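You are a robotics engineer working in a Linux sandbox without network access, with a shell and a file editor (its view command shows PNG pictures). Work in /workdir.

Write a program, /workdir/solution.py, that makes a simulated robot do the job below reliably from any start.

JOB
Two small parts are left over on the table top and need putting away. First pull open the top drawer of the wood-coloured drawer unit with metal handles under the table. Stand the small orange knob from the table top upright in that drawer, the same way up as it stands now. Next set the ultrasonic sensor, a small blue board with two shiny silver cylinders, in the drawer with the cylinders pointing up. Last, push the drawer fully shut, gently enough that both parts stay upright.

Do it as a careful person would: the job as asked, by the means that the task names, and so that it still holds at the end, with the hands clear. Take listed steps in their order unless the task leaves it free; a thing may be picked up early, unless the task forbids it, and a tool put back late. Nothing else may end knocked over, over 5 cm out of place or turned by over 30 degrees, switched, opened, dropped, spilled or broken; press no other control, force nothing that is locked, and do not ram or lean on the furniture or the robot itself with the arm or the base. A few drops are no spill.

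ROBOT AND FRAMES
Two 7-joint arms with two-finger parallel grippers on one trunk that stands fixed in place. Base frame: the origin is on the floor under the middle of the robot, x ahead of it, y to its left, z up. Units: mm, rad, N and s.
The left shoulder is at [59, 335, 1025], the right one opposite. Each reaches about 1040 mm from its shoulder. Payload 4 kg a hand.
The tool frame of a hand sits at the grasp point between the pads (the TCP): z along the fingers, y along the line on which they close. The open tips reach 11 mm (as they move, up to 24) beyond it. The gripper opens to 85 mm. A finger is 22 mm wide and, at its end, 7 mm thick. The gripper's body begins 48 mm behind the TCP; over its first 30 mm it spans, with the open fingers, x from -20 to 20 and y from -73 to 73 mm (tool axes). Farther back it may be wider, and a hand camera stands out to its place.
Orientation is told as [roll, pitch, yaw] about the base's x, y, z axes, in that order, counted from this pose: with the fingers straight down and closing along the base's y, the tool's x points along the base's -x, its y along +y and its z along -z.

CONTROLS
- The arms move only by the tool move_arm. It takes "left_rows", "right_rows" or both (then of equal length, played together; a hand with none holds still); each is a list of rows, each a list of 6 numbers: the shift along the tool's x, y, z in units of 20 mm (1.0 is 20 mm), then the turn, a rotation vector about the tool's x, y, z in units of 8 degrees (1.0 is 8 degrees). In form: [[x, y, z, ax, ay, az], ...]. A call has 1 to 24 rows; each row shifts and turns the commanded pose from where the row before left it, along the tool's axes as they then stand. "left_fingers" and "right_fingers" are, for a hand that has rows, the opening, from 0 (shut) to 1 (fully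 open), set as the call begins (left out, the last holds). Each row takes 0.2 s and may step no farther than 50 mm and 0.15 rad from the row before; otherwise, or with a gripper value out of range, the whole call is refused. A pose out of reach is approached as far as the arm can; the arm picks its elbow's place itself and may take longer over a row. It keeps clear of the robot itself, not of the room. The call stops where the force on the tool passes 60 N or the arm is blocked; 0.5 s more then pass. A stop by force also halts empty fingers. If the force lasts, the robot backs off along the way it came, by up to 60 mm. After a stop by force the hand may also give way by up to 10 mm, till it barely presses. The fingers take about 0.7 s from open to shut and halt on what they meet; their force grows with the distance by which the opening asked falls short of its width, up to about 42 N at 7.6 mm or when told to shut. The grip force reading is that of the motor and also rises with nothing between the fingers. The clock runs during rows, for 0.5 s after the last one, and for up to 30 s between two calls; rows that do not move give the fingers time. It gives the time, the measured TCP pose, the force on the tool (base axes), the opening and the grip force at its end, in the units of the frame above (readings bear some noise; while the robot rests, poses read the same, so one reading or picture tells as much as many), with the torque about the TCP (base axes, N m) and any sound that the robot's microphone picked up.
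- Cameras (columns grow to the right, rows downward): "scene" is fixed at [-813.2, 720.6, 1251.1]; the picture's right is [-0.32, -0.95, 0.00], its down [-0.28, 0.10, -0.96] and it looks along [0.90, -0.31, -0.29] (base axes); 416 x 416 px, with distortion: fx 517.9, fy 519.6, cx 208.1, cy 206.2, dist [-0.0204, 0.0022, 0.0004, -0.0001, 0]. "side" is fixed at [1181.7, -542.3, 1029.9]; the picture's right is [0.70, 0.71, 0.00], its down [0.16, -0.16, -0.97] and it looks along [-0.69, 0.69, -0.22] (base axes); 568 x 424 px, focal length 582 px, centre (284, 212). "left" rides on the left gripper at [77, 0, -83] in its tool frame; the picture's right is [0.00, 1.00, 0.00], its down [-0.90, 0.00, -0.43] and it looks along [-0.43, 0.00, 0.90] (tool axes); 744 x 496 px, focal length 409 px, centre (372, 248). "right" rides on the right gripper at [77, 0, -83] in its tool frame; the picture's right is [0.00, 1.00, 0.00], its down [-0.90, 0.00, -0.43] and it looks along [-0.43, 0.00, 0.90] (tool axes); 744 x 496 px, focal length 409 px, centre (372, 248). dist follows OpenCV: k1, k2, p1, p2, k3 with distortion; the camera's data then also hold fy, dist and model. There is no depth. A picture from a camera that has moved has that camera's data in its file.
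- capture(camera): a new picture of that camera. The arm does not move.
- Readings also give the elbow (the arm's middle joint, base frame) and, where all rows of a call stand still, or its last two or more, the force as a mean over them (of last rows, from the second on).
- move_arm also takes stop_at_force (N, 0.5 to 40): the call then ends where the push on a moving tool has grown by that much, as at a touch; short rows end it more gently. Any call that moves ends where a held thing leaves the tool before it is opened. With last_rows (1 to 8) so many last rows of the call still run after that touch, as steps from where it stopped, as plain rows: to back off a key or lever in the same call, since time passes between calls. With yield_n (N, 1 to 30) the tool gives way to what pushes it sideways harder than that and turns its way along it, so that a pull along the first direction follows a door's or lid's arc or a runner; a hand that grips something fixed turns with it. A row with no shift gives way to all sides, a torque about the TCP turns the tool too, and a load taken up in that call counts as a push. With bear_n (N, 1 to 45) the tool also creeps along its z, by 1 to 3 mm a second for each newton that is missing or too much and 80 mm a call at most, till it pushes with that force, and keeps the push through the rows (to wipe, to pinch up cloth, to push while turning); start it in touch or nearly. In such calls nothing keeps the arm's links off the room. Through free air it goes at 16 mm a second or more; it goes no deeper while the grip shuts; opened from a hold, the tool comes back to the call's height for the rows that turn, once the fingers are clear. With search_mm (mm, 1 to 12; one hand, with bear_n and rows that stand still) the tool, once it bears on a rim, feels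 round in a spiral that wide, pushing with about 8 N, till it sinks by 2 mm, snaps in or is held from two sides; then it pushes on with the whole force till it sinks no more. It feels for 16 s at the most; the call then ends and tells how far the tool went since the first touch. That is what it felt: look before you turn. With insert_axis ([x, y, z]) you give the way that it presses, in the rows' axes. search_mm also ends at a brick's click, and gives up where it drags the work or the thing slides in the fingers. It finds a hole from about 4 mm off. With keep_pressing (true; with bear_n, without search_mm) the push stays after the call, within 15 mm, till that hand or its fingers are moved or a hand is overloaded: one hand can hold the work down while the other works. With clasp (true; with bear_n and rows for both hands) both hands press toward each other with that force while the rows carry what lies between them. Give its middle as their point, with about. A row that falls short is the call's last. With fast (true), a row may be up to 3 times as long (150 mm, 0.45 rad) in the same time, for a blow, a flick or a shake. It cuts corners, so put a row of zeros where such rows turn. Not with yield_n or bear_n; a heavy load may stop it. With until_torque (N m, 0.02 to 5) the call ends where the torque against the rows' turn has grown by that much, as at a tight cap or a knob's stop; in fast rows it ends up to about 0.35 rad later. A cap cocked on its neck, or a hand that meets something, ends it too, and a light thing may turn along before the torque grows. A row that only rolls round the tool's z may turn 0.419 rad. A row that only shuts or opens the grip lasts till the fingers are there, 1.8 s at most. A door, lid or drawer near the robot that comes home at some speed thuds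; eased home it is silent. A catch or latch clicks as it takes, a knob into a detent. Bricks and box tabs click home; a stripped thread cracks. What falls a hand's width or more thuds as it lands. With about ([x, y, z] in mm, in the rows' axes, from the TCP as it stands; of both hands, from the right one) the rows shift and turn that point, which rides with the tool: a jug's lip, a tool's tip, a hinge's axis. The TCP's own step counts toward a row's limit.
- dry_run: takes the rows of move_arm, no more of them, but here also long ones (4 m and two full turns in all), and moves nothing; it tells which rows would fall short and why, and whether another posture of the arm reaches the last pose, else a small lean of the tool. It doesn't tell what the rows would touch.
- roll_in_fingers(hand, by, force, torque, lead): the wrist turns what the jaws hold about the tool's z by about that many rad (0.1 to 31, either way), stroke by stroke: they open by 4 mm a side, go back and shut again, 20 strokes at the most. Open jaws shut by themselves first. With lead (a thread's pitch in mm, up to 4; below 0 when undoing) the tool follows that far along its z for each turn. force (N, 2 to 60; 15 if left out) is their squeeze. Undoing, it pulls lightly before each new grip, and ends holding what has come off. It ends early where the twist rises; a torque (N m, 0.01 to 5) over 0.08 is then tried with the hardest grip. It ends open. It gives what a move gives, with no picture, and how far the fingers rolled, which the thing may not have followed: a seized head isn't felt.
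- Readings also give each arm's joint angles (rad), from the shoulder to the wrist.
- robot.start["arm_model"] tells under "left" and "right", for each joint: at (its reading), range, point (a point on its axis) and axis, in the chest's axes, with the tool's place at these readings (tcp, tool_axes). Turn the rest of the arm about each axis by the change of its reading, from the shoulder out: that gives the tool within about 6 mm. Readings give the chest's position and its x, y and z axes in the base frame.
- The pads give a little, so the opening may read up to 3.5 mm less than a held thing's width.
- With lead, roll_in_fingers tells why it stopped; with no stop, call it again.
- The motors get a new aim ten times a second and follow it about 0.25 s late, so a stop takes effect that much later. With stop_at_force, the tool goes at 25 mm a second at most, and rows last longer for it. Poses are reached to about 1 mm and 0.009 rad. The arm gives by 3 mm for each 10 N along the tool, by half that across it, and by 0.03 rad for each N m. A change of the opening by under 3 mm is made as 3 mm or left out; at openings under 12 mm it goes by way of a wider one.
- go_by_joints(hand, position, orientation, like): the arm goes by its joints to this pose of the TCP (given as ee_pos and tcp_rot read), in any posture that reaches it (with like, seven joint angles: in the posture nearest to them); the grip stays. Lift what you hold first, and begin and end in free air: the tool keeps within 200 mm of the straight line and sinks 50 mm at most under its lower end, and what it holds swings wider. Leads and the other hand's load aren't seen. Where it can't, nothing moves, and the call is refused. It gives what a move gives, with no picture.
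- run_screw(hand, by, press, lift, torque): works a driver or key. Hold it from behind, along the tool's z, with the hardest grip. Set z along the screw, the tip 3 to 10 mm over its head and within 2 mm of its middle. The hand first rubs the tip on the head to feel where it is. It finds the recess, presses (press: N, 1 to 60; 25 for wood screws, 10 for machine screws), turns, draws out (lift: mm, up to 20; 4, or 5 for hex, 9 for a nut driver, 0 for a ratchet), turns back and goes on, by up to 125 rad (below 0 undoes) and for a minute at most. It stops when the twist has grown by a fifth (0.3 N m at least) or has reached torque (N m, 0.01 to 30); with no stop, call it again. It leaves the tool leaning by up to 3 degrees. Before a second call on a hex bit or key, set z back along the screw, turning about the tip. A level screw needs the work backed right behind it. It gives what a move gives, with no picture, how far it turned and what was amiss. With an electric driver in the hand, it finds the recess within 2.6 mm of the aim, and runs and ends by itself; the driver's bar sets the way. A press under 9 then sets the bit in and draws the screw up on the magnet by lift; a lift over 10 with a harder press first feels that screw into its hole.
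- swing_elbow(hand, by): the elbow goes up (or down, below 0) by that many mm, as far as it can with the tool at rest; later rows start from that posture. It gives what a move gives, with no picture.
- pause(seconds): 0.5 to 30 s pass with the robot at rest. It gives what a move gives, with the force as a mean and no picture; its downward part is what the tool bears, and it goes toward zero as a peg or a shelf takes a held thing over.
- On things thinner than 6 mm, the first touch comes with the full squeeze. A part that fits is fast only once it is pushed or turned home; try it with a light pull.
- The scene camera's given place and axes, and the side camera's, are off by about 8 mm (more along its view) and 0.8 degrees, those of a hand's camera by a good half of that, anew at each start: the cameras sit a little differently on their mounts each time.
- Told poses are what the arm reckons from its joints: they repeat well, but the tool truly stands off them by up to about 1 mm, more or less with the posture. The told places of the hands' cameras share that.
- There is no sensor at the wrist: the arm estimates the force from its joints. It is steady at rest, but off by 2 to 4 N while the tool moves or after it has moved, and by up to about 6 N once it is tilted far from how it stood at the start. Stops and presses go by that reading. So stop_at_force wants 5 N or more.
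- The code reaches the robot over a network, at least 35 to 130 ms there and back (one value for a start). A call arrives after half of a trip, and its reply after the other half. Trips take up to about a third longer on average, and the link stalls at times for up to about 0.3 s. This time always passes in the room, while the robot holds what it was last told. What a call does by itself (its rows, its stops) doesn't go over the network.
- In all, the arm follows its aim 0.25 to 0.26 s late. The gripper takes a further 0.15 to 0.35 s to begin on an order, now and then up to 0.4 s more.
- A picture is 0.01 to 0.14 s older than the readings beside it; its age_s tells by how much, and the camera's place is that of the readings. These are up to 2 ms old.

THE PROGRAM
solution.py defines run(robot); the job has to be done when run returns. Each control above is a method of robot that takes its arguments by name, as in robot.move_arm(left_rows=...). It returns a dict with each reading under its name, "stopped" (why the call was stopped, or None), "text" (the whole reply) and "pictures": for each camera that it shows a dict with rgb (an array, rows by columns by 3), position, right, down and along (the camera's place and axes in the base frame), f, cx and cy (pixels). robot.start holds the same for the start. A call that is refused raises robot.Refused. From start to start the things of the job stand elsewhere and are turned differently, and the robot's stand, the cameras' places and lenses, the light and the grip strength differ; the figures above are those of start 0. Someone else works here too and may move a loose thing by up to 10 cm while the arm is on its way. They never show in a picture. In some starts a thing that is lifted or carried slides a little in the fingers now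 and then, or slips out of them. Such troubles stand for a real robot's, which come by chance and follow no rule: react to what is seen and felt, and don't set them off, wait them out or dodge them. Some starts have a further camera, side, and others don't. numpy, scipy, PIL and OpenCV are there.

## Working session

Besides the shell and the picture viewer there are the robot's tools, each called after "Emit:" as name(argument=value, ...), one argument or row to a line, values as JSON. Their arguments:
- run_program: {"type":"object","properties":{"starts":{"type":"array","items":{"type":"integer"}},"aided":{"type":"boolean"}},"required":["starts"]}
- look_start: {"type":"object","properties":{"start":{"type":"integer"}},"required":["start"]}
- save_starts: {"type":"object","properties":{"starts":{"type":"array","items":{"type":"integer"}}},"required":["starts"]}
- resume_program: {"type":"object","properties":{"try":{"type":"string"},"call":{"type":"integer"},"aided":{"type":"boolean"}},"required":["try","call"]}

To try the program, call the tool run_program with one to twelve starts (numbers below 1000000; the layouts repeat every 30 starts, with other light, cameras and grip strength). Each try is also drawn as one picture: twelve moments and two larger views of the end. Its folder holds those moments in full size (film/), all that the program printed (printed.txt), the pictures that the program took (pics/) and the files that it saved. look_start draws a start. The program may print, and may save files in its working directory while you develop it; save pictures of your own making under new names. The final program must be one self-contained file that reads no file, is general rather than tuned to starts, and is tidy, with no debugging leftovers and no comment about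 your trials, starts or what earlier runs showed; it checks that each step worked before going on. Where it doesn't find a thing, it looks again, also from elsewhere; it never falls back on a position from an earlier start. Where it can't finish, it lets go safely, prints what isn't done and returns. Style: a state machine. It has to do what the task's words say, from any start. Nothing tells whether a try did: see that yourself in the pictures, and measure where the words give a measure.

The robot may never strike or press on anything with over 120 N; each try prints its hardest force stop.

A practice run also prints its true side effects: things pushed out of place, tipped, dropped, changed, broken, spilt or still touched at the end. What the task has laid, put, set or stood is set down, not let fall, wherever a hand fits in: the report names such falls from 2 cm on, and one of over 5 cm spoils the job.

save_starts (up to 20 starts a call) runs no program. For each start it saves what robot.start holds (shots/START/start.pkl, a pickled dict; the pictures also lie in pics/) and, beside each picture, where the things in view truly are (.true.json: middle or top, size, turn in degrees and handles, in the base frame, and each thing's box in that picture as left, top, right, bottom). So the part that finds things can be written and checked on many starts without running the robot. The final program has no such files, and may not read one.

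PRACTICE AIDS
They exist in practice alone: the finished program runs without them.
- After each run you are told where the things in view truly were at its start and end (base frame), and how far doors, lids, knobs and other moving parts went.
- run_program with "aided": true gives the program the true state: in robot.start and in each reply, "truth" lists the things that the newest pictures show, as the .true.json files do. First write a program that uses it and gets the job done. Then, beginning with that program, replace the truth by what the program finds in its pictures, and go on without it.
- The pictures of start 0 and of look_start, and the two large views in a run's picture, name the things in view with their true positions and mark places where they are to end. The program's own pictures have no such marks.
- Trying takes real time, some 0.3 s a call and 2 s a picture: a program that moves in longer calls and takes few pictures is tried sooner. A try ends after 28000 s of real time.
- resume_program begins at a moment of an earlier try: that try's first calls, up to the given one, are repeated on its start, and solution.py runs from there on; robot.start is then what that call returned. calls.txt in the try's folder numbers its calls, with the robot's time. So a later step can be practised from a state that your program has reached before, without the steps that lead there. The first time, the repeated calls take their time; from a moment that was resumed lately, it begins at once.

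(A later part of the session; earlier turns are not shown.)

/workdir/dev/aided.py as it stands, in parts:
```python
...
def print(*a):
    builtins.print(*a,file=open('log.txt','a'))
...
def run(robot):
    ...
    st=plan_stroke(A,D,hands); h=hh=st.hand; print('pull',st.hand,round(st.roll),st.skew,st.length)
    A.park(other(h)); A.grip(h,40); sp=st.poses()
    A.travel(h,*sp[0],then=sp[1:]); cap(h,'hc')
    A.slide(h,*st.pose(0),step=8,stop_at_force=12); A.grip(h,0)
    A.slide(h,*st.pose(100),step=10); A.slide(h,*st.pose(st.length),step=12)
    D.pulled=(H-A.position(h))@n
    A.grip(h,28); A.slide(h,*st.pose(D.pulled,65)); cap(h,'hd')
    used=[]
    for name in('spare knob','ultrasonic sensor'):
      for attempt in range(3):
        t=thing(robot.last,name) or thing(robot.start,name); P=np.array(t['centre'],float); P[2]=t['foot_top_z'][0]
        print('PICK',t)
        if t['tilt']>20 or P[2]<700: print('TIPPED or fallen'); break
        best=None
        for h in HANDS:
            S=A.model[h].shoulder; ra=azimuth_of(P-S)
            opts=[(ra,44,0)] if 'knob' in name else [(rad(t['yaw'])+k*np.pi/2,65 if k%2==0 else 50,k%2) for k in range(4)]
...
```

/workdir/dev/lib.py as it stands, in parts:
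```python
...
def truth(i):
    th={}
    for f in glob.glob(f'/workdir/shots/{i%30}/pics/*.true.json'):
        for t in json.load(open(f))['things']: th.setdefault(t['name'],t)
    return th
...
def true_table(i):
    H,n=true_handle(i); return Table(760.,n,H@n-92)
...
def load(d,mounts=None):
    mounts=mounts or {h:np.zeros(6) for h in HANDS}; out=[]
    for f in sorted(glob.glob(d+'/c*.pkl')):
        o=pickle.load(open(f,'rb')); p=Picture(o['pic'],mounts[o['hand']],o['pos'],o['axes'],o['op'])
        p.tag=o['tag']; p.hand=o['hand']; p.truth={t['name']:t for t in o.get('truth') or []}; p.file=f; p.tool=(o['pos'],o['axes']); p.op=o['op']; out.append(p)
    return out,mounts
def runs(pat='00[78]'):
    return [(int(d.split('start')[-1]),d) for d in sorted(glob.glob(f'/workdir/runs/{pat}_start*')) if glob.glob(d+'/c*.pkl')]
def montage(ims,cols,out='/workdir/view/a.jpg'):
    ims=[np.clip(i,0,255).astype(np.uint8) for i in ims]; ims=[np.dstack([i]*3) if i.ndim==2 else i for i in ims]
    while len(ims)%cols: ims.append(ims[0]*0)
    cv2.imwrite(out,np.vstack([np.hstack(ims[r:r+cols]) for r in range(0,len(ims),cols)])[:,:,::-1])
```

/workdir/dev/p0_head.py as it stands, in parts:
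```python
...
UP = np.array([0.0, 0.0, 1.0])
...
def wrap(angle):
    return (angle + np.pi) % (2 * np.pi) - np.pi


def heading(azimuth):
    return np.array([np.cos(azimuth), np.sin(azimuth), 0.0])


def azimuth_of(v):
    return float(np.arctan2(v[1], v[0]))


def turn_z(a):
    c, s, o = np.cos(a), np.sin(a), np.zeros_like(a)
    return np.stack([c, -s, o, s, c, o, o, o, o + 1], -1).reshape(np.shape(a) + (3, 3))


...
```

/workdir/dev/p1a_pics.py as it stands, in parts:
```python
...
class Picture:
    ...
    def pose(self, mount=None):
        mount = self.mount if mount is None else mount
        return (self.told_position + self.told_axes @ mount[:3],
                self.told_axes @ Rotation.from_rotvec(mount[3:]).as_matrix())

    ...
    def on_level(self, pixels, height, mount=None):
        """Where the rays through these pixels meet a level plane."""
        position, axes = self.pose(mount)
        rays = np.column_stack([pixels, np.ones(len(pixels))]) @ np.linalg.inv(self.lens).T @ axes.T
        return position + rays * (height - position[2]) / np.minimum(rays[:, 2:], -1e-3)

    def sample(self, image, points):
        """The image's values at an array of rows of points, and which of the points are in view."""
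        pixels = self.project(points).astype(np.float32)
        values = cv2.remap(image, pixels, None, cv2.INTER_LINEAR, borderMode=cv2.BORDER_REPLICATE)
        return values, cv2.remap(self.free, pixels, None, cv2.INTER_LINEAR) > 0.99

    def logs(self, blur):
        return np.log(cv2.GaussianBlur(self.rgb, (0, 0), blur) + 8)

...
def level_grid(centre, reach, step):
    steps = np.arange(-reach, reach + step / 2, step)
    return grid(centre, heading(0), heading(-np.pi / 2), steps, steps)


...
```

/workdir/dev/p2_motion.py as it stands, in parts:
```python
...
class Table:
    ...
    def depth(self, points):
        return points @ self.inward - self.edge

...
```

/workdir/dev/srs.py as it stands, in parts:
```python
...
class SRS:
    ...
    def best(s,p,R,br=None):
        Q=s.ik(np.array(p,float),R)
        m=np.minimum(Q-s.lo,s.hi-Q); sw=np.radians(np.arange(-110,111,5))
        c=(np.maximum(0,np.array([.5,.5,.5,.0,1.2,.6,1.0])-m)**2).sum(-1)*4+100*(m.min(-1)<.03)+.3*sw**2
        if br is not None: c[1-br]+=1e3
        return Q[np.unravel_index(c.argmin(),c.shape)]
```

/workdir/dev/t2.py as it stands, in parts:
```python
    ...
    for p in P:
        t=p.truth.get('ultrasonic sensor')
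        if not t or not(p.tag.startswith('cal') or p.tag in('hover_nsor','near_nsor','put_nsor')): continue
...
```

View /workdir/view/a.jpg

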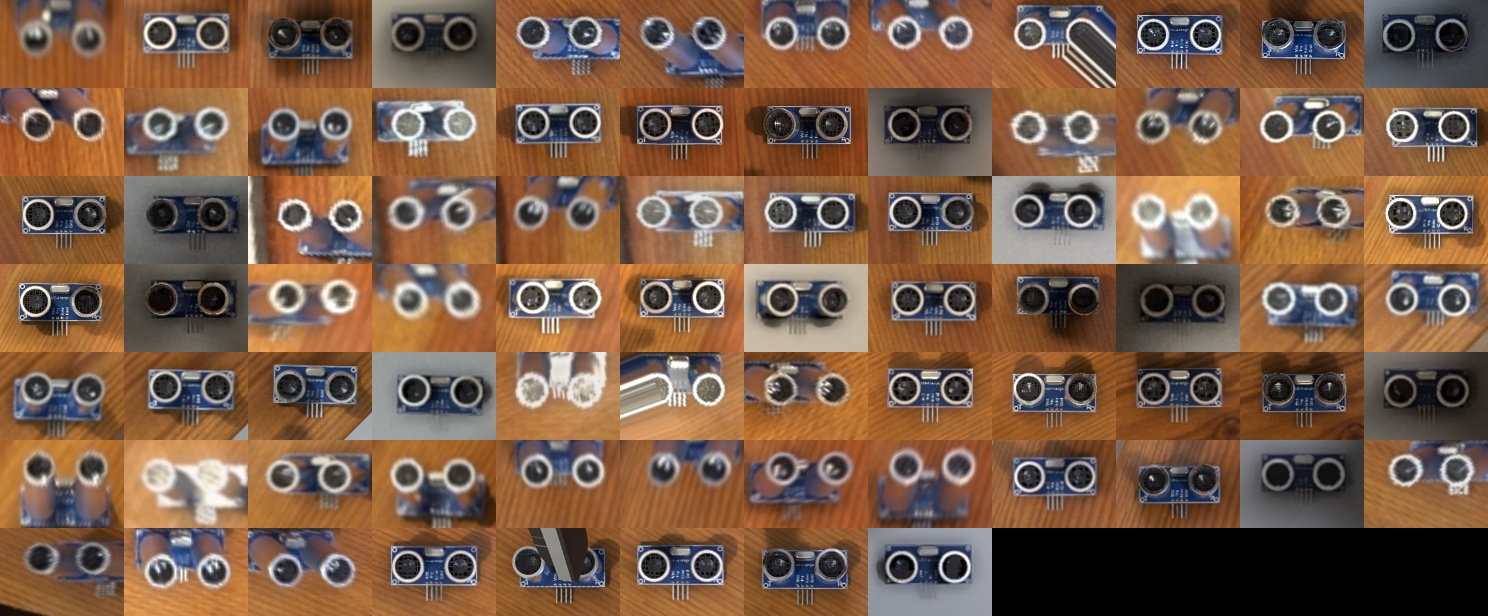

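```bash
cd /workdir/dev && cat > p1c_parts.py <<'E'


# ---------------------------------------------------------------- finding the parts

@dataclass
class Sighting:
    foot: np.ndarray        # the middle of the part where it stands
    score: float            # 1 is a fair likeness
    azimuth: float = 0.0    # of the line through the sensor's cylinders


class LevelView:
    """A picture redrawn, a pixel to the millimetre, as if all of it lay at one height."""

    def __init__(self, picture, centre, reach, height):
        self.feet = level_grid(centre, reach, 1.0)
        blur = max(0.6, 0.45 * picture.lens[0, 0] / np.linalg.norm(picture.pose()[0] - centre))
        self.logs, seen = picture.sample(picture.logs(blur), self.feet + height * UP)
        self.seen = cv2.erode(seen.astype(np.uint8), np.ones((15, 15))) > 0
        self.warmth = self.logs[..., 0] - self.logs[..., 2]

    @staticmethod
    def circle(image, radius, count=16):
        """For each pixel, the image's values on a circle round it."""
        return np.array([
            cv2.warpAffine(image, np.column_stack([np.eye(2), radius * heading(angle)[:2]]),
                           image.shape[::-1], borderMode=cv2.BORDER_REPLICATE)
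            for angle in np.arange(count) * 2 * np.pi / count])

    def peaks(self, score, least, count):
        score = cv2.GaussianBlur(score.astype(np.float32), (0, 0), 0.7)
        rows, columns = np.nonzero((score == cv2.dilate(score, np.ones((11, 11)))) & (score > least) & self.seen)
        order = np.argsort(-score[rows, columns])[:count]
        return [(row, column, float(score[row, column])) for row, column in zip(rows[order], columns[order])]


def find_knobs(picture, centre, reach):
    """Upright knobs: a small, smooth, orange disc that is brighter than all that lies round it."""
    view = LevelView(picture, centre, reach, 15.0)
    red = np.ascontiguousarray(view.logs[..., 0])
    inner = np.concatenate([view.circle(red, 4.7, 12), view.circle(red, 2.0, 4)])
    top = inner.mean(0)
    near, far = top - view.circle(red, 8.3), top - view.circle(red, 11.5)
    score = (np.clip(np.maximum(near, far), -0.3, 0.2).mean(0) + np.clip(near, -0.1, 0.1).mean(0)
             - 4 * inner.std(0))
    found = []
    for row, column, value in view.peaks(score, 0.0, 30):
        s=Sighting(view.feet[row, column], value)
        s.f=dict(col=view.logs[row-3:row+4,column-3:column+4].mean((0,1)),sur=view.logs[np.clip(row+(20*np.sin(np.arange(16)*np.pi/8)).astype(int),0,len(red)-1),np.clip(column+(20*np.cos(np.arange(16)*np.pi/8)).astype(int),0,len(red)-1)],std=inner[:,row,column].std(),near=near[:,row,column],far=far[:,row,column])
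        found.append(s)
    return found
E
cat > t3.py <<'E'
from lib import *
cal=pickle.load(open('cal.pkl','rb')); out=[]; t0=time.time(); n=0
for i,d in runs():
    P,M=load(d,cal[d]); T=true_table(i); K=truth(i).get('spare knob')
    for p in P:
        if not(p.tag.startswith('cal') or p.tag.startswith(('hover','near'))): continue
        t=p.truth.get('spare knob'); c=t and np.array(t['centre']); 
        aim=p.on_level(np.array([[372.,230]]),760.)[0]; n+=1
        S=[s for s in find_knobs(p,aim,300 if p.tag.startswith('cal') else 150) if 0<T.depth(s.foot)<380]
        hit=False
        for s in S:
            e=np.linalg.norm((s.foot-c)[:2]) if t else 99
            if e<5: hit=True
            if e<5 or e>15: out.append((e<5,s.score,e,i,p.tag,s.f,p.sample(p.rgb,level_grid(s.foot+15*UP,24.75,.5))[0]))
        if t and c[2]>700 and not hit and p.sample(p.rgb,level_grid(c+8*UP,12,4.))[1].all() and np.abs(c-aim).max()<290: print('miss',i,p.tag)
print((time.time()-t0)/n)
tr=sorted([o for o in out if o[0]],key=lambda o:o[1]); fa=sorted([o for o in out if not o[0]],key=lambda o:-o[1])
print('true',np.round([o[1] for o in tr],2)); print('err',np.round([o[2] for o in tr],1)); print('false',np.round([o[1] for o in fa[:60]],2))
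def lab(o):
    im=np.clip(o[6],0,255).astype(np.uint8); cv2.putText(im,f'{o[1]:.2f}',(2,12),0,.4,(0,255,0),1); return im
montage([lab(o) for o in tr[:15]+fa[:45]],15); pickle.dump(out,open('/tmp/k.pkl','wb'))
E
python3 t3.py
```

```text
parts:621: RuntimeWarning: Mean of empty slice.
numpy/_core/_methods.py:136: RuntimeWarning: invalid value encountered in divide
  ret = um.true_divide(
bash:  2185 Killed                     python3 t3.py
```

View /workdir/view/a.jpg

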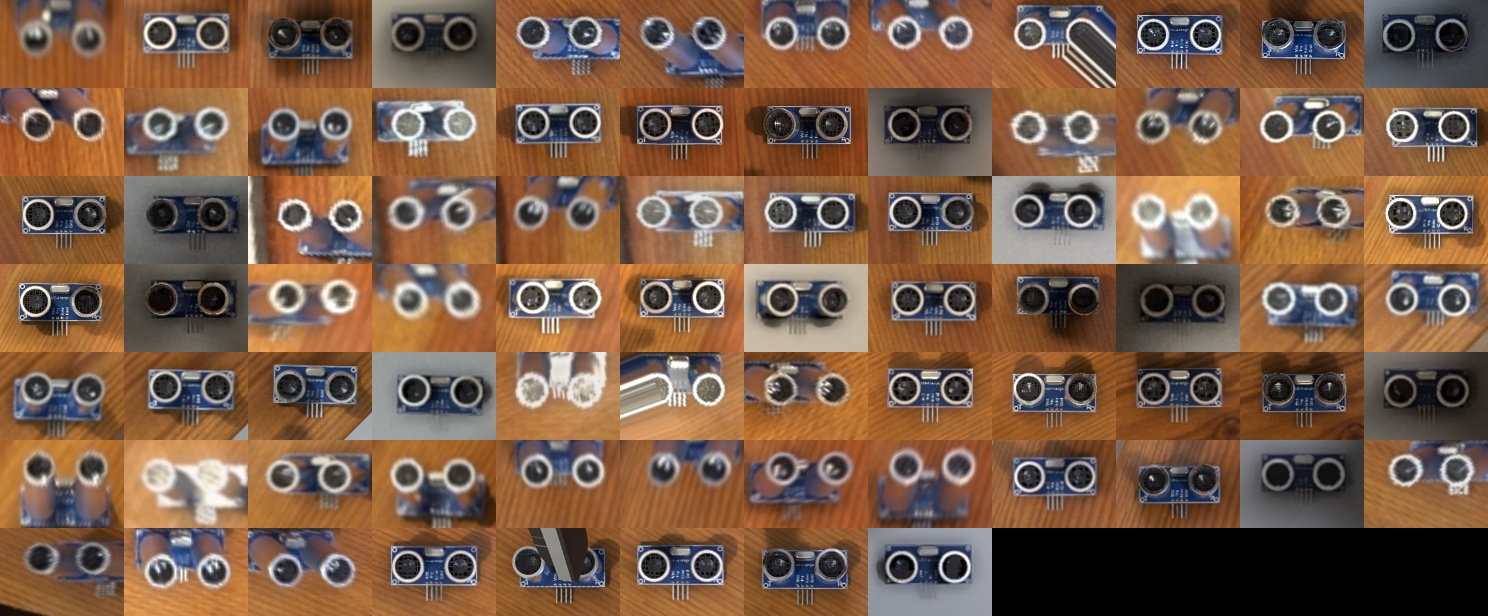

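```bash
cd /workdir/dev && free -m | head -2; sed -i 's/near=near\[:,row,column\],far=far\[:,row,column\]/near=near[:,row,column].copy(),far=far[:,row,column].copy()/; s/Sighting(view.feet\[row, column\], value)/Sighting(view.feet[row, column].copy(), value)/' p1c_parts.py && python3 -W ignore t3.py
```

```text
               total        used        free      shared  buff/cache   available
Mem:            3987         255        3821          13          68        3731
miss 8 cal0
0.146079028569735
true [0.14 0.15 0.16 0.16 0.18 0.2  0.2  0.2  0.2  0.21 0.21 0.22 0.22 0.22
 0.22 0.22 0.22 0.22 0.22 0.22 0.22 0.23 0.23 0.23 0.23 0.23 0.23 0.23
 0.24 0.24 0.24 0.24 0.24 0.24 0.24 0.24 0.24 0.24 0.24 0.24 0.24 0.24
 0.25 0.25 0.25 0.25 0.25 0.25 0.25 0.25 0.25 0.26 0.26 0.26 0.26 0.26
 0.26 0.26 0.26 0.26 0.27 0.27 0.27 0.27 0.27 0.27 0.27 0.27 0.27 0.28
 0.28 0.28]
err [3.5 0.3 1.1 1.8 2.5 1.5 4.7 3.2 0.1 0.9 3.2 2.3 3.1 1.  2.6 1.1 1.8 1.9
 1.5 0.7 1.1 1.8 1.4 0.9 1.7 1.7 1.  1.1 0.9 2.6 1.6 4.1 1.5 4.2 0.5 1.5
 1.6 0.2 1.  1.  1.3 1.1 0.4 0.8 0.2 0.3 1.2 1.9 1.6 0.1 1.6 1.9 0.5 1.1
 2.  1.4 2.9 0.2 1.2 0.9 0.9 1.4 0.9 1.4 1.1 0.5 0.2 0.3 1.4 0.9 0.8 1.5]
false [0.2  0.2  0.2  0.2  0.19 0.19 0.19 0.19 0.19 0.19 0.19 0.19 0.19 0.19
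 0.19 0.19 0.19 0.19 0.19 0.19 0.19 0.19 0.19 0.18 0.18 0.18 0.18 0.18
 0.18 0.18 0.18 0.18 0.18 0.18 0.18 0.18 0.18 0.18 0.18 0.18 0.18 0.18
 0.18 0.18 0.18 0.18 0.18 0.18 0.18 0.18 0.18 0.18 0.18 0.18 0.18 0.18
 0.18 0.18 0.18 0.17]
```

View /workdir/view/a.jpg

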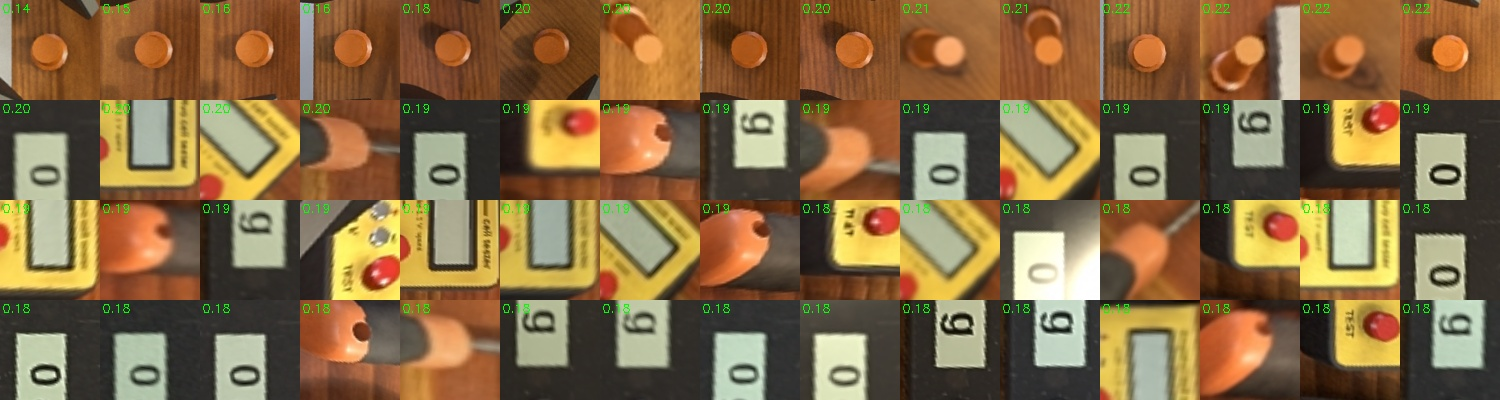

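```bash
cd /workdir/dev && cat > p1c_parts.py <<'E'


# ---------------------------------------------------------------- finding the parts

@dataclass
class Sighting:
    foot: np.ndarray        # the middle of the part where it stands
    score: float            # how like the part it is, up to 1
    azimuth: float = 0.0    # of the line through the sensor's cylinders


def spokes(count):
    return turn_z(np.arange(count) * 2 * np.pi / count)[..., 0]


class LevelView:
    """A picture redrawn, a pixel to the millimetre, as if all of it lay at one height."""

    def __init__(self, picture, centre, reach, height):
        self.picture = picture
        self.feet = level_grid(centre, reach, 1.0)
        blur = max(0.6, 0.4 * picture.lens[0, 0] / np.linalg.norm(picture.pose()[0] - centre))
        self.source = picture.logs(blur)
        self.logs, seen = picture.sample(self.source, self.feet + height * UP)
        self.seen = cv2.erode(seen.astype(np.uint8), np.ones((11, 11))) > 0

    @staticmethod
    def circle(image, radius, count=16):
        """For each pixel, the image's values on a circle round it."""
        return np.array([cv2.warpAffine(image, np.column_stack([np.eye(2), radius * spoke[:2]]),
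                                        image.shape[::-1], borderMode=cv2.BORDER_REPLICATE)
                         for spoke in spokes(count)])

    def peaks(self, score, least, count):
        """The places where a score is highest."""
        score = cv2.GaussianBlur(score.astype(np.float32), (0, 0), 0.7)
        peak = (score == cv2.dilate(score, np.ones((11, 11)))) & (score > least) & self.seen
        return self.feet[peak][np.argsort(-score[peak])[:count]]

    def rim(self, centres, radius):
        """How clearly a level circle shows round each centre, from 0 to 1."""
        out = spokes(32)
        points = centres[:, None] + radius * out

        def step(direction):
            (a, seen), (b, _) = (self.picture.sample(self.source, points + 0.8 * side * direction)
                                 for side in (1, -1))
            return np.linalg.norm(a - b, axis=-1) * seen

        across, along = step(out), step(np.cross(UP, out))
        return ((across - along) / (across + along + 0.04)).mean(1)

    def fit(self, foot, circles):
        """The place near this foot where circles (height, radius) show best, and how clearly."""
        feet = level_grid(foot, 4.0, 0.5).reshape(-1, 3)
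        scores = np.mean([self.rim(feet + height * UP, radius) for height, radius in circles], 0)
        return feet[scores.argmax()].copy(), float(scores.max())

    def colours(self, centre, radius):
        """The logs of red, green and blue on a level circle."""
        values, seen = self.picture.sample(self.source, centre + radius * spokes(24)[None])
        return values[seen] if seen.any() else values[0]


def find_knobs(picture, centre, reach):
    """Upright knobs: a small, smooth, bright disc over a wider skirt."""
    view = LevelView(picture, centre, reach, 15.0)
    red = np.ascontiguousarray(view.logs[..., 0])
    inner = np.concatenate([view.circle(red, 4.7, 12), view.circle(red, 2.0, 4)])
    rise = inner.mean(0) - np.minimum(view.circle(red, 8.3), view.circle(red, 11.5))
    found = []
    for foot in view.peaks(np.clip(rise, -0.3, 0.2).mean(0) - 4 * inner.std(0), 0.0, 50):
        foot, score = view.fit(foot, [(15.0, 7.0), (1.5, 9.7)])
        s=Sighting(foot, score)
        s.f=dict(top=view.colours(foot+15*UP,4.),sur=view.colours(foot,22.),a=view.rim(foot[None]+15*UP,7.)[0],b=view.rim(foot[None]+1.5*UP,9.7)[0],scan=[view.rim(foot[None]+15*UP,r)[0] for r in(6,6.5,7,7.5,8)]+[view.rim(foot[None]+z*UP,r)[0] for z in (0,1.5,3) for r in(9,9.5,10,10.5)])
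        found.append(s)
    return found
E
sed -i "s/f'{o\[1\]:.2f}'/f'{o[1]:.2f} {o[5][\"a\"]:.1f} {o[5][\"b\"]:.1f}'/" t3.py; echo 'print(np.mean([o[5]["scan"] for o in tr],0).round(2))' >> t3.py; python3 -W ignore t3.py
```

```text
miss 8 cal0
0.42525982489952674
true [0.42 0.48 0.49 0.5  0.52 0.52 0.52 0.52 0.53 0.53 0.53 0.53 0.53 0.53
 0.53 0.53 0.53 0.53 0.53 0.54 0.54 0.54 0.55 0.55 0.55 0.55 0.55 0.55
 0.56 0.56 0.56 0.56 0.56 0.56 0.56 0.56 0.57 0.57 0.57 0.57 0.57 0.58
 0.58 0.58 0.58 0.59 0.59 0.59 0.6  0.6  0.6  0.6  0.6  0.61 0.61 0.61
 0.61 0.62 0.62 0.62 0.62 0.63 0.63 0.64 0.64 0.64 0.65 0.66 0.66 0.69
 0.7  0.7 ]
err [2.  1.1 1.4 0.9 1.6 1.3 1.  1.4 1.  0.8 1.  0.4 0.6 1.4 1.7 0.8 4.9 1.
 1.9 1.6 1.5 1.6 0.9 1.7 0.3 1.8 2.8 1.4 1.8 0.4 1.4 2.5 0.7 1.2 1.4 1.7
 0.6 0.1 0.8 1.9 0.5 0.7 4.4 1.4 1.3 1.3 1.6 1.1 1.3 0.9 1.  1.2 0.6 1.6
 1.5 1.3 3.1 4.5 0.7 1.2 0.6 1.1 1.4 1.5 0.9 0.7 0.5 1.4 0.8 0.6 1.  0.4]
false [0.36 0.35 0.34 0.33 0.32 0.32 0.31 0.31 0.31 0.31 0.31 0.31 0.31 0.3
 0.3  0.3  0.3  0.3  0.3  0.3  0.29 0.29 0.28 0.28 0.28 0.28 0.28 0.28
 0.28 0.28 0.28 0.28 0.28 0.27 0.27 0.27 0.27 0.27 0.27 0.27 0.26 0.26
 0.26 0.26 0.26 0.26 0.26 0.26 0.26 0.26 0.26 0.25 0.25 0.25 0.25 0.25
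 0.25 0.25 0.25 0.25]
[0.59 0.69 0.67 0.57 0.46 0.29 0.38 0.44 0.43 0.31 0.45 0.48 0.42 0.23
 0.4  0.48 0.45]
```

View /workdir/view/a.jpg

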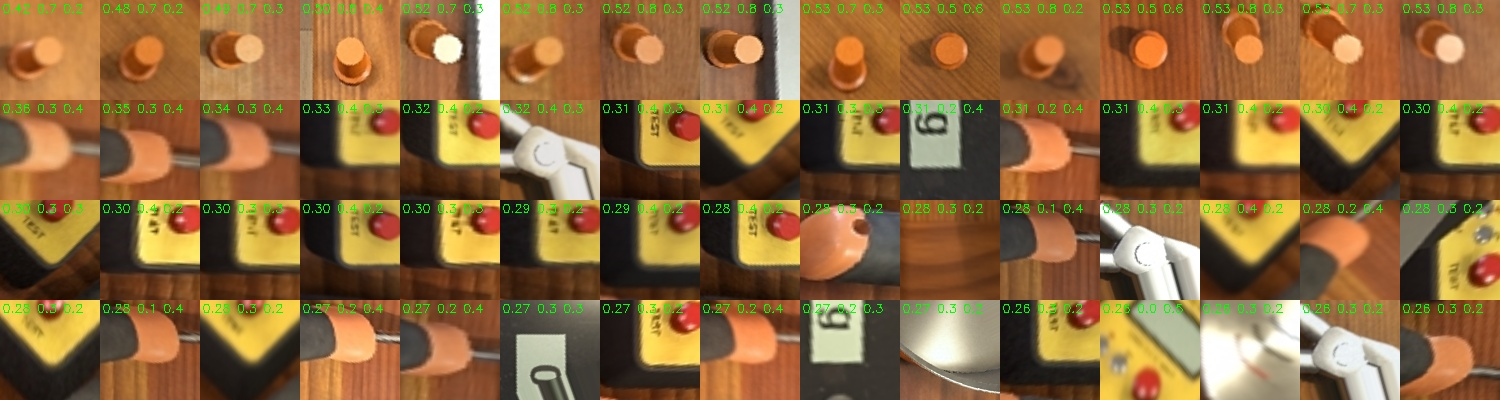

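```bash
cd /workdir/dev && cat > p1c_parts.py <<'E'


# ---------------------------------------------------------------- finding the parts

@dataclass
class Sighting:
    foot: np.ndarray        # the middle of the part where it stands
    score: float            # how like the part it is, up to 1
    azimuth: float = 0.0    # of the line through the sensor's cylinders


def spokes(count):
    return turn_z(np.arange(count) * 2 * np.pi / count)[..., 0]


def roundness(across, along):
    """From changes of colour across and along a rim: near 1 on a true rim, near 0 elsewhere."""
    across, along = (np.sqrt(np.einsum("...i,...i", step, step)) for step in (across, along))
    return (across - along) / (across + along + 0.04)


class Patch:
    """Part of a level surface as one picture shows it; circles are given as (height, radius)."""

    def __init__(self, picture, centre, reach):
        self.picture = picture
        self.feet = level_grid(centre, reach, 1.0)
        pixels_per_mm = picture.lens[0, 0] / np.linalg.norm(picture.pose()[0] - centre)
        self.logs = picture.logs(max(0.6, 0.4 * pixels_per_mm))

    def search(self, height, radius, least, count):
        """The feet of the clearest circles of one size."""
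        logs, seen = self.picture.sample(self.logs, self.feet + height * UP)
        down, across = (1.6 * slope for slope in np.gradient(logs, axis=(0, 1)))
        score = np.zeros(seen.shape, np.float32)
        for x, y, _ in spokes(20)[:10].astype(np.float32):
            rim = roundness(x * across + y * down, x * down - y * across) * seen
            for shift in (radius, -radius):
                score += cv2.warpAffine(rim, np.array([[1, 0, shift * x], [0, 1, shift * y]], float),
                                        seen.shape[::-1]) / 20
        peak = (score == cv2.dilate(score, np.ones((11, 11)))) & (score > least) & seen
        return self.feet[peak][np.argsort(-score[peak])[:count]]

    def rim(self, feet, height, radius):
        """How clearly a circle shows over each of these feet."""
        out = spokes(32)
        points = feet[:, None] + height * UP + radius * out
        steps = []
        for direction in (0.8 * out, 0.8 * np.cross(UP, out)):
            (a, seen), (b, _) = (self.picture.sample(self.logs, points + side * direction) for side in (1, -1))
            steps.append((a - b) * seen[..., None])
        return roundness(*steps).mean(1)

    def fit(self, foot, circles):
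        """The foot near this one over which the circles show best."""
        feet = level_grid(foot, 3.0, 0.5).reshape(-1, 3)
        scores = np.mean([self.rim(feet, *circle) for circle in circles], 0)
        return Sighting(feet[scores.argmax()].copy(), float(scores.max()))

    def colours(self, foot, height, radius):
        """The logs of red, green and blue round a circle."""
        return self.picture.sample(self.logs, foot + height * UP + radius * spokes(24)[None])[0][0]


def find_knobs(patch):
    """Upright knobs: a smooth orange disc over a wider skirt."""
    found = []
    for foot in patch.search(15.0, 6.7, 0.2, 30):
        knob = patch.fit(foot, [(15.0, 6.7), (15.0, 6.9), (2.0, 10.0)])
        top = np.vstack([patch.colours(knob.foot, 15.0, radius) for radius in (1.5, 4.0)])
        knob.f=(top[:,0].std(),top.mean(0)@[1,0,-1],top.mean(0)[0]-np.median(patch.colours(knob.foot,0,20.)[:,0]))
        found.append(knob)
    return found


def find_sensors(patch):
    """Upright sensors: two grey rings side by side over a board that is not wood-coloured."""
    rings = [patch.fit(foot, [(16.0, 6.1), (16.0, 8.1)]) for foot in patch.search(16.0, 6.1, 0.12, 60)]
    found = []
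    for a, b in combinations(rings, 2):
        if abs(np.linalg.norm(a.foot - b.foot) - 26.0) < 2.5:
            s=Sighting((a.foot + b.foot) / 2, min(a.score, b.score), azimuth_of(a.foot - b.foot))
            inside=np.vstack([patch.colours(r.foot,16.,4.) for r in(a,b)]).mean(0); ring=np.vstack([patch.colours(r.foot,16.,7.1) for r in(a,b)]).mean(0)
            s.f=(np.linalg.norm(a.foot - b.foot),inside@[1,0,-1],(ring-inside)[2]); s.scan=[patch.rim(np.array([a.foot,b.foot]),16.,r).mean() for r in np.arange(5,9.1,.5)]
            found.append(s)
    return found
E
cat > t3.py <<'E'
from lib import *
which=sys.argv[1]; name={'k':'spare knob','s':'ultrasonic sensor'}[which]; fn={'k':find_knobs,'s':find_sensors}[which]
cal=pickle.load(open('cal.pkl','rb')); out=[]; t0=time.time(); n=0
for i,d in runs():
    P,M=load(d,cal[d]); T=true_table(i)
    for p in P:
        if not(p.tag.startswith(('cal','hover','near','put'))): continue
        z=490. if p.tag.startswith('put') else 760.
        t=p.truth.get(name); c=t and np.array(t['centre'])
        if t and which=='s': c=c-4*heading(np.radians(t['yaw']))
        aim=p.on_level(np.array([[372.,230]]),z)[0]; n+=1
        S=[s for s in fn(Patch(p,aim,300 if p.tag.startswith('cal') else 150)) if z<700 or 0<T.depth(s.foot)<450]
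        hit=False
        for s in S:
            e=np.linalg.norm((s.foot-c)[:2]) if t and abs(c[2]-z)<20 else 99
            if e<7: hit=True
            if e<7 or e>15: out.append((e<7,s.score,e,i,p.tag,s.f,p.sample(p.rgb,level_grid(s.foot+15*UP,24.75,.5))[0],getattr(s,'scan',0),t and np.degrees(wrap(2*(s.azimuth-np.radians(t['yaw']+90))))/2))
        if t and abs(c[2]-z)<20 and not hit and p.sample(p.rgb,level_grid(c+8*UP,18,4.))[1].all() and np.abs(c-aim).max()<(280 if p.tag.startswith('cal') else 130): print('miss',i,p.tag)
print((time.time()-t0)/n)
tr=sorted([o for o in out if o[0]],key=lambda o:o[1]); fa=sorted([o for o in out if not o[0]],key=lambda o:-o[1])
q=lambda x:np.percentile(x,[0,2,10,50,90,100],axis=0).T.round(2).tolist()
print(len(tr),'true',q([o[1] for o in tr]),'err',q([o[2] for o in tr]),'close err',q([o[2] for o in tr if o[4][:3]!='cal']),'\nf',q([o[5] for o in tr])); print('false',[(round(o[1],2),np.round(o[5],2).tolist()) for o in fa[:12]])
if which=='s': print(np.mean([o[7] for o in tr],0).round(2),'yaw',q([o[8] for o in tr]))
def lab(o):
    im=np.clip(o[6],0,255).astype(np.uint8); cv2.putText(im,f'{o[1]:.2f}',(2,12),0,.4,(0,255,0),1); return im
ims=[lab(o) for o in tr[:15]+fa[:15]]
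while len(ims)<30: ims.append(ims[0]*0)
montage(ims,15,f'/workdir/view/{which}.jpg')
E
python3 -W ignore t3.py k & python3 -W ignore t3.py s > /tmp/s.txt; wait; cat /tmp/s.txt; cd ../view; python3 -c "
import cv2,numpy as np
cv2.imwrite('a.jpg',np.vstack([cv2.imread('k.jpg'),cv2.imread('s.jpg')]))"
```

```text
0.3296491093449778
92 true [0.26, 0.31, 0.57, 0.63, 0.68, 0.73] err [0.11, 0.14, 0.38, 1.15, 2.75, 6.89] close err [0.11, 0.13, 0.25, 0.96, 1.81, 6.89] 
f [[0.0, 0.0, 0.0, 0.01, 0.02, 0.4], [0.15, 0.37, 0.75, 1.27, 1.54, 1.68], [-0.23, -0.13, -0.0, 0.38, 0.47, 0.52]]
false [(0.73, [0.26, -0.06, -1.33]), (0.73, [0.3, 0.1, -1.1]), (0.73, [0.12, 0.04, -0.95]), (0.73, [0.35, 0.13, -1.38]), (0.73, [0.48, -0.1, -1.37]), (0.73, [0.29, 0.28, -1.35]), (0.72, [0.17, 0.13, -0.91]), (0.72, [0.4, -0.18, -1.49]), (0.72, [0.21, 0.14, -0.74]), (0.72, [0.3, -0.19, -1.48]), (0.71, [0.21, 0.15, -1.21]), (0.71, [0.13, 0.07, -0.86])]
0.4781424364486298
101 true [0.1, 0.13, 0.18, 0.71, 0.84, 0.88] err [0.11, 0.25, 0.5, 1.41, 5.92, 6.97] close err [0.11, 0.17, 0.53, 1.33, 6.09, 6.88] 
f [[23.63, 24.52, 25.27, 25.95, 26.67, 28.46], [-0.23, -0.17, -0.09, 0.09, 0.26, 0.59], [-0.06, -0.01, 0.26, 0.96, 1.53, 1.83]]
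false [(0.4, [23.58, 0.5, 0.58]), (0.39, [24.52, 0.6, 0.77]), (0.39, [27.46, 0.65, 0.46]), (0.39, [24.55, 1.18, -0.1]), (0.38, [25.5, 1.0, 0.01]), (0.37, [26.5, 1.16, -0.06]), (0.37, [25.11, 1.07, -0.13]), (0.35, [26.32, 1.0, -0.19]), (0.35, [25.47, 1.02, -0.08]), (0.35, [25.35, 0.15, -0.07]), (0.35, [25.3, 1.08, -0.13]), (0.35, [26.0, 0.38, 0.09])]
[0.46 0.65 0.72 0.69 0.53 0.56 0.64 0.56 0.4 ] yaw [-81.43, -67.53, -1.48, -0.2, 21.54, 87.0]
```

View /workdir/view/a.jpg

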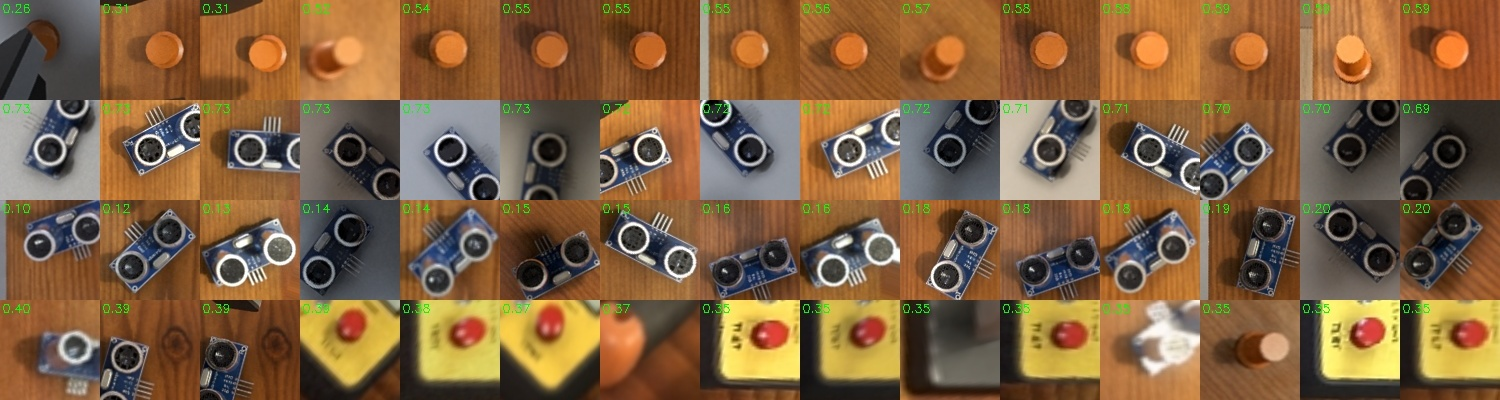

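```bash
cd /workdir/dev && python3 - <<'E'
s=open('p1c_parts.py').read()
s=s[:s.index('def find_knobs')]+'''def find_knobs(patch):
    """Upright knobs: a smooth disc, orange or glaring, over a wider skirt."""
    found = []
    for foot in patch.search(15.0, 6.7, 0.25, 30):
        knob = patch.fit(foot, [(15.0, 6.7), (15.0, 6.9), (2.0, 10.0)])
        red, green, blue = np.vstack([patch.colours(knob.foot, 15.0, radius) for radius in (1.5, 4.0)]).T
        brighter = red.mean() - np.median(patch.colours(knob.foot, 0.0, 20.0)[:, 0])
        orange = (red - blue).mean() > 0.5 and 0.1 < (red - green).mean() < 1.0
        if knob.score > LIKENESS and red.std() < 0.06 and (orange or (brighter > 0.2 and red.mean() > 5.4)):
            found.append(knob)
    return found


def find_sensors(patch):
    """Upright sensors: two bright rings side by side, each round a grey mesh."""
    rings = []
    for foot in patch.search(16.0, 6.0, 0.25, 30):
        ring = patch.fit(foot, [(16.0, 6.0), (16.0, 8.0)])
        mesh, metal = (patch.colours(ring.foot, 16.0, radius).mean(0) for radius in (4.0, 7.1))
        if ring.score > LIKENESS and mesh[0] - mesh[2] < 0.7 and metal[2] > mesh[2]:
            rings.append(ring)
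    return [Sighting((a.foot + b.foot) / 2, (a.score + b.score) / 2, azimuth_of(a.foot - b.foot))
            for a, b in combinations(rings, 2) if abs(np.linalg.norm(a.foot - b.foot) - 26.0) < 2.5]
'''
s=s.replace('''@dataclass
class Sighting''','''LIKENESS = 0.43


@dataclass
class Sighting''')
open('p1c_parts.py','w').write(s)
E
sed -i "s/s\.f,p\.sample/0,p.sample/; s/np.mean(\[o\[7\] for o in tr\],0).round(2),//" t3.py; python3 -W ignore t3.py k & python3 -W ignore t3.py s > /tmp/s.txt; wait; cat /tmp/s.txt
```

```text
0.19666676552264722
89 true [0.52, 0.54, 0.58, 0.63, 0.68, 0.73] err [0.11, 0.14, 0.37, 1.11, 2.04, 6.44] close err [0.11, 0.12, 0.23, 0.9, 1.58, 3.33] 
f [0.0, 0.0, 0.0, 0.0, 0.0, 0.0]
false []
miss 4 cal0
miss 6 cal0
0.1742863113229925
77 true [0.59, 0.6, 0.64, 0.8, 0.86, 0.89] err [0.11, 0.2, 0.4, 1.19, 3.31, 5.38] close err [0.11, 0.15, 0.36, 1.15, 2.17, 3.36] 
f [0.0, 0.0, 0.0, 0.0, 0.0, 0.0]
false []
yaw [-2.09, -2.09, -0.94, -0.19, 0.69, 1.48]
```

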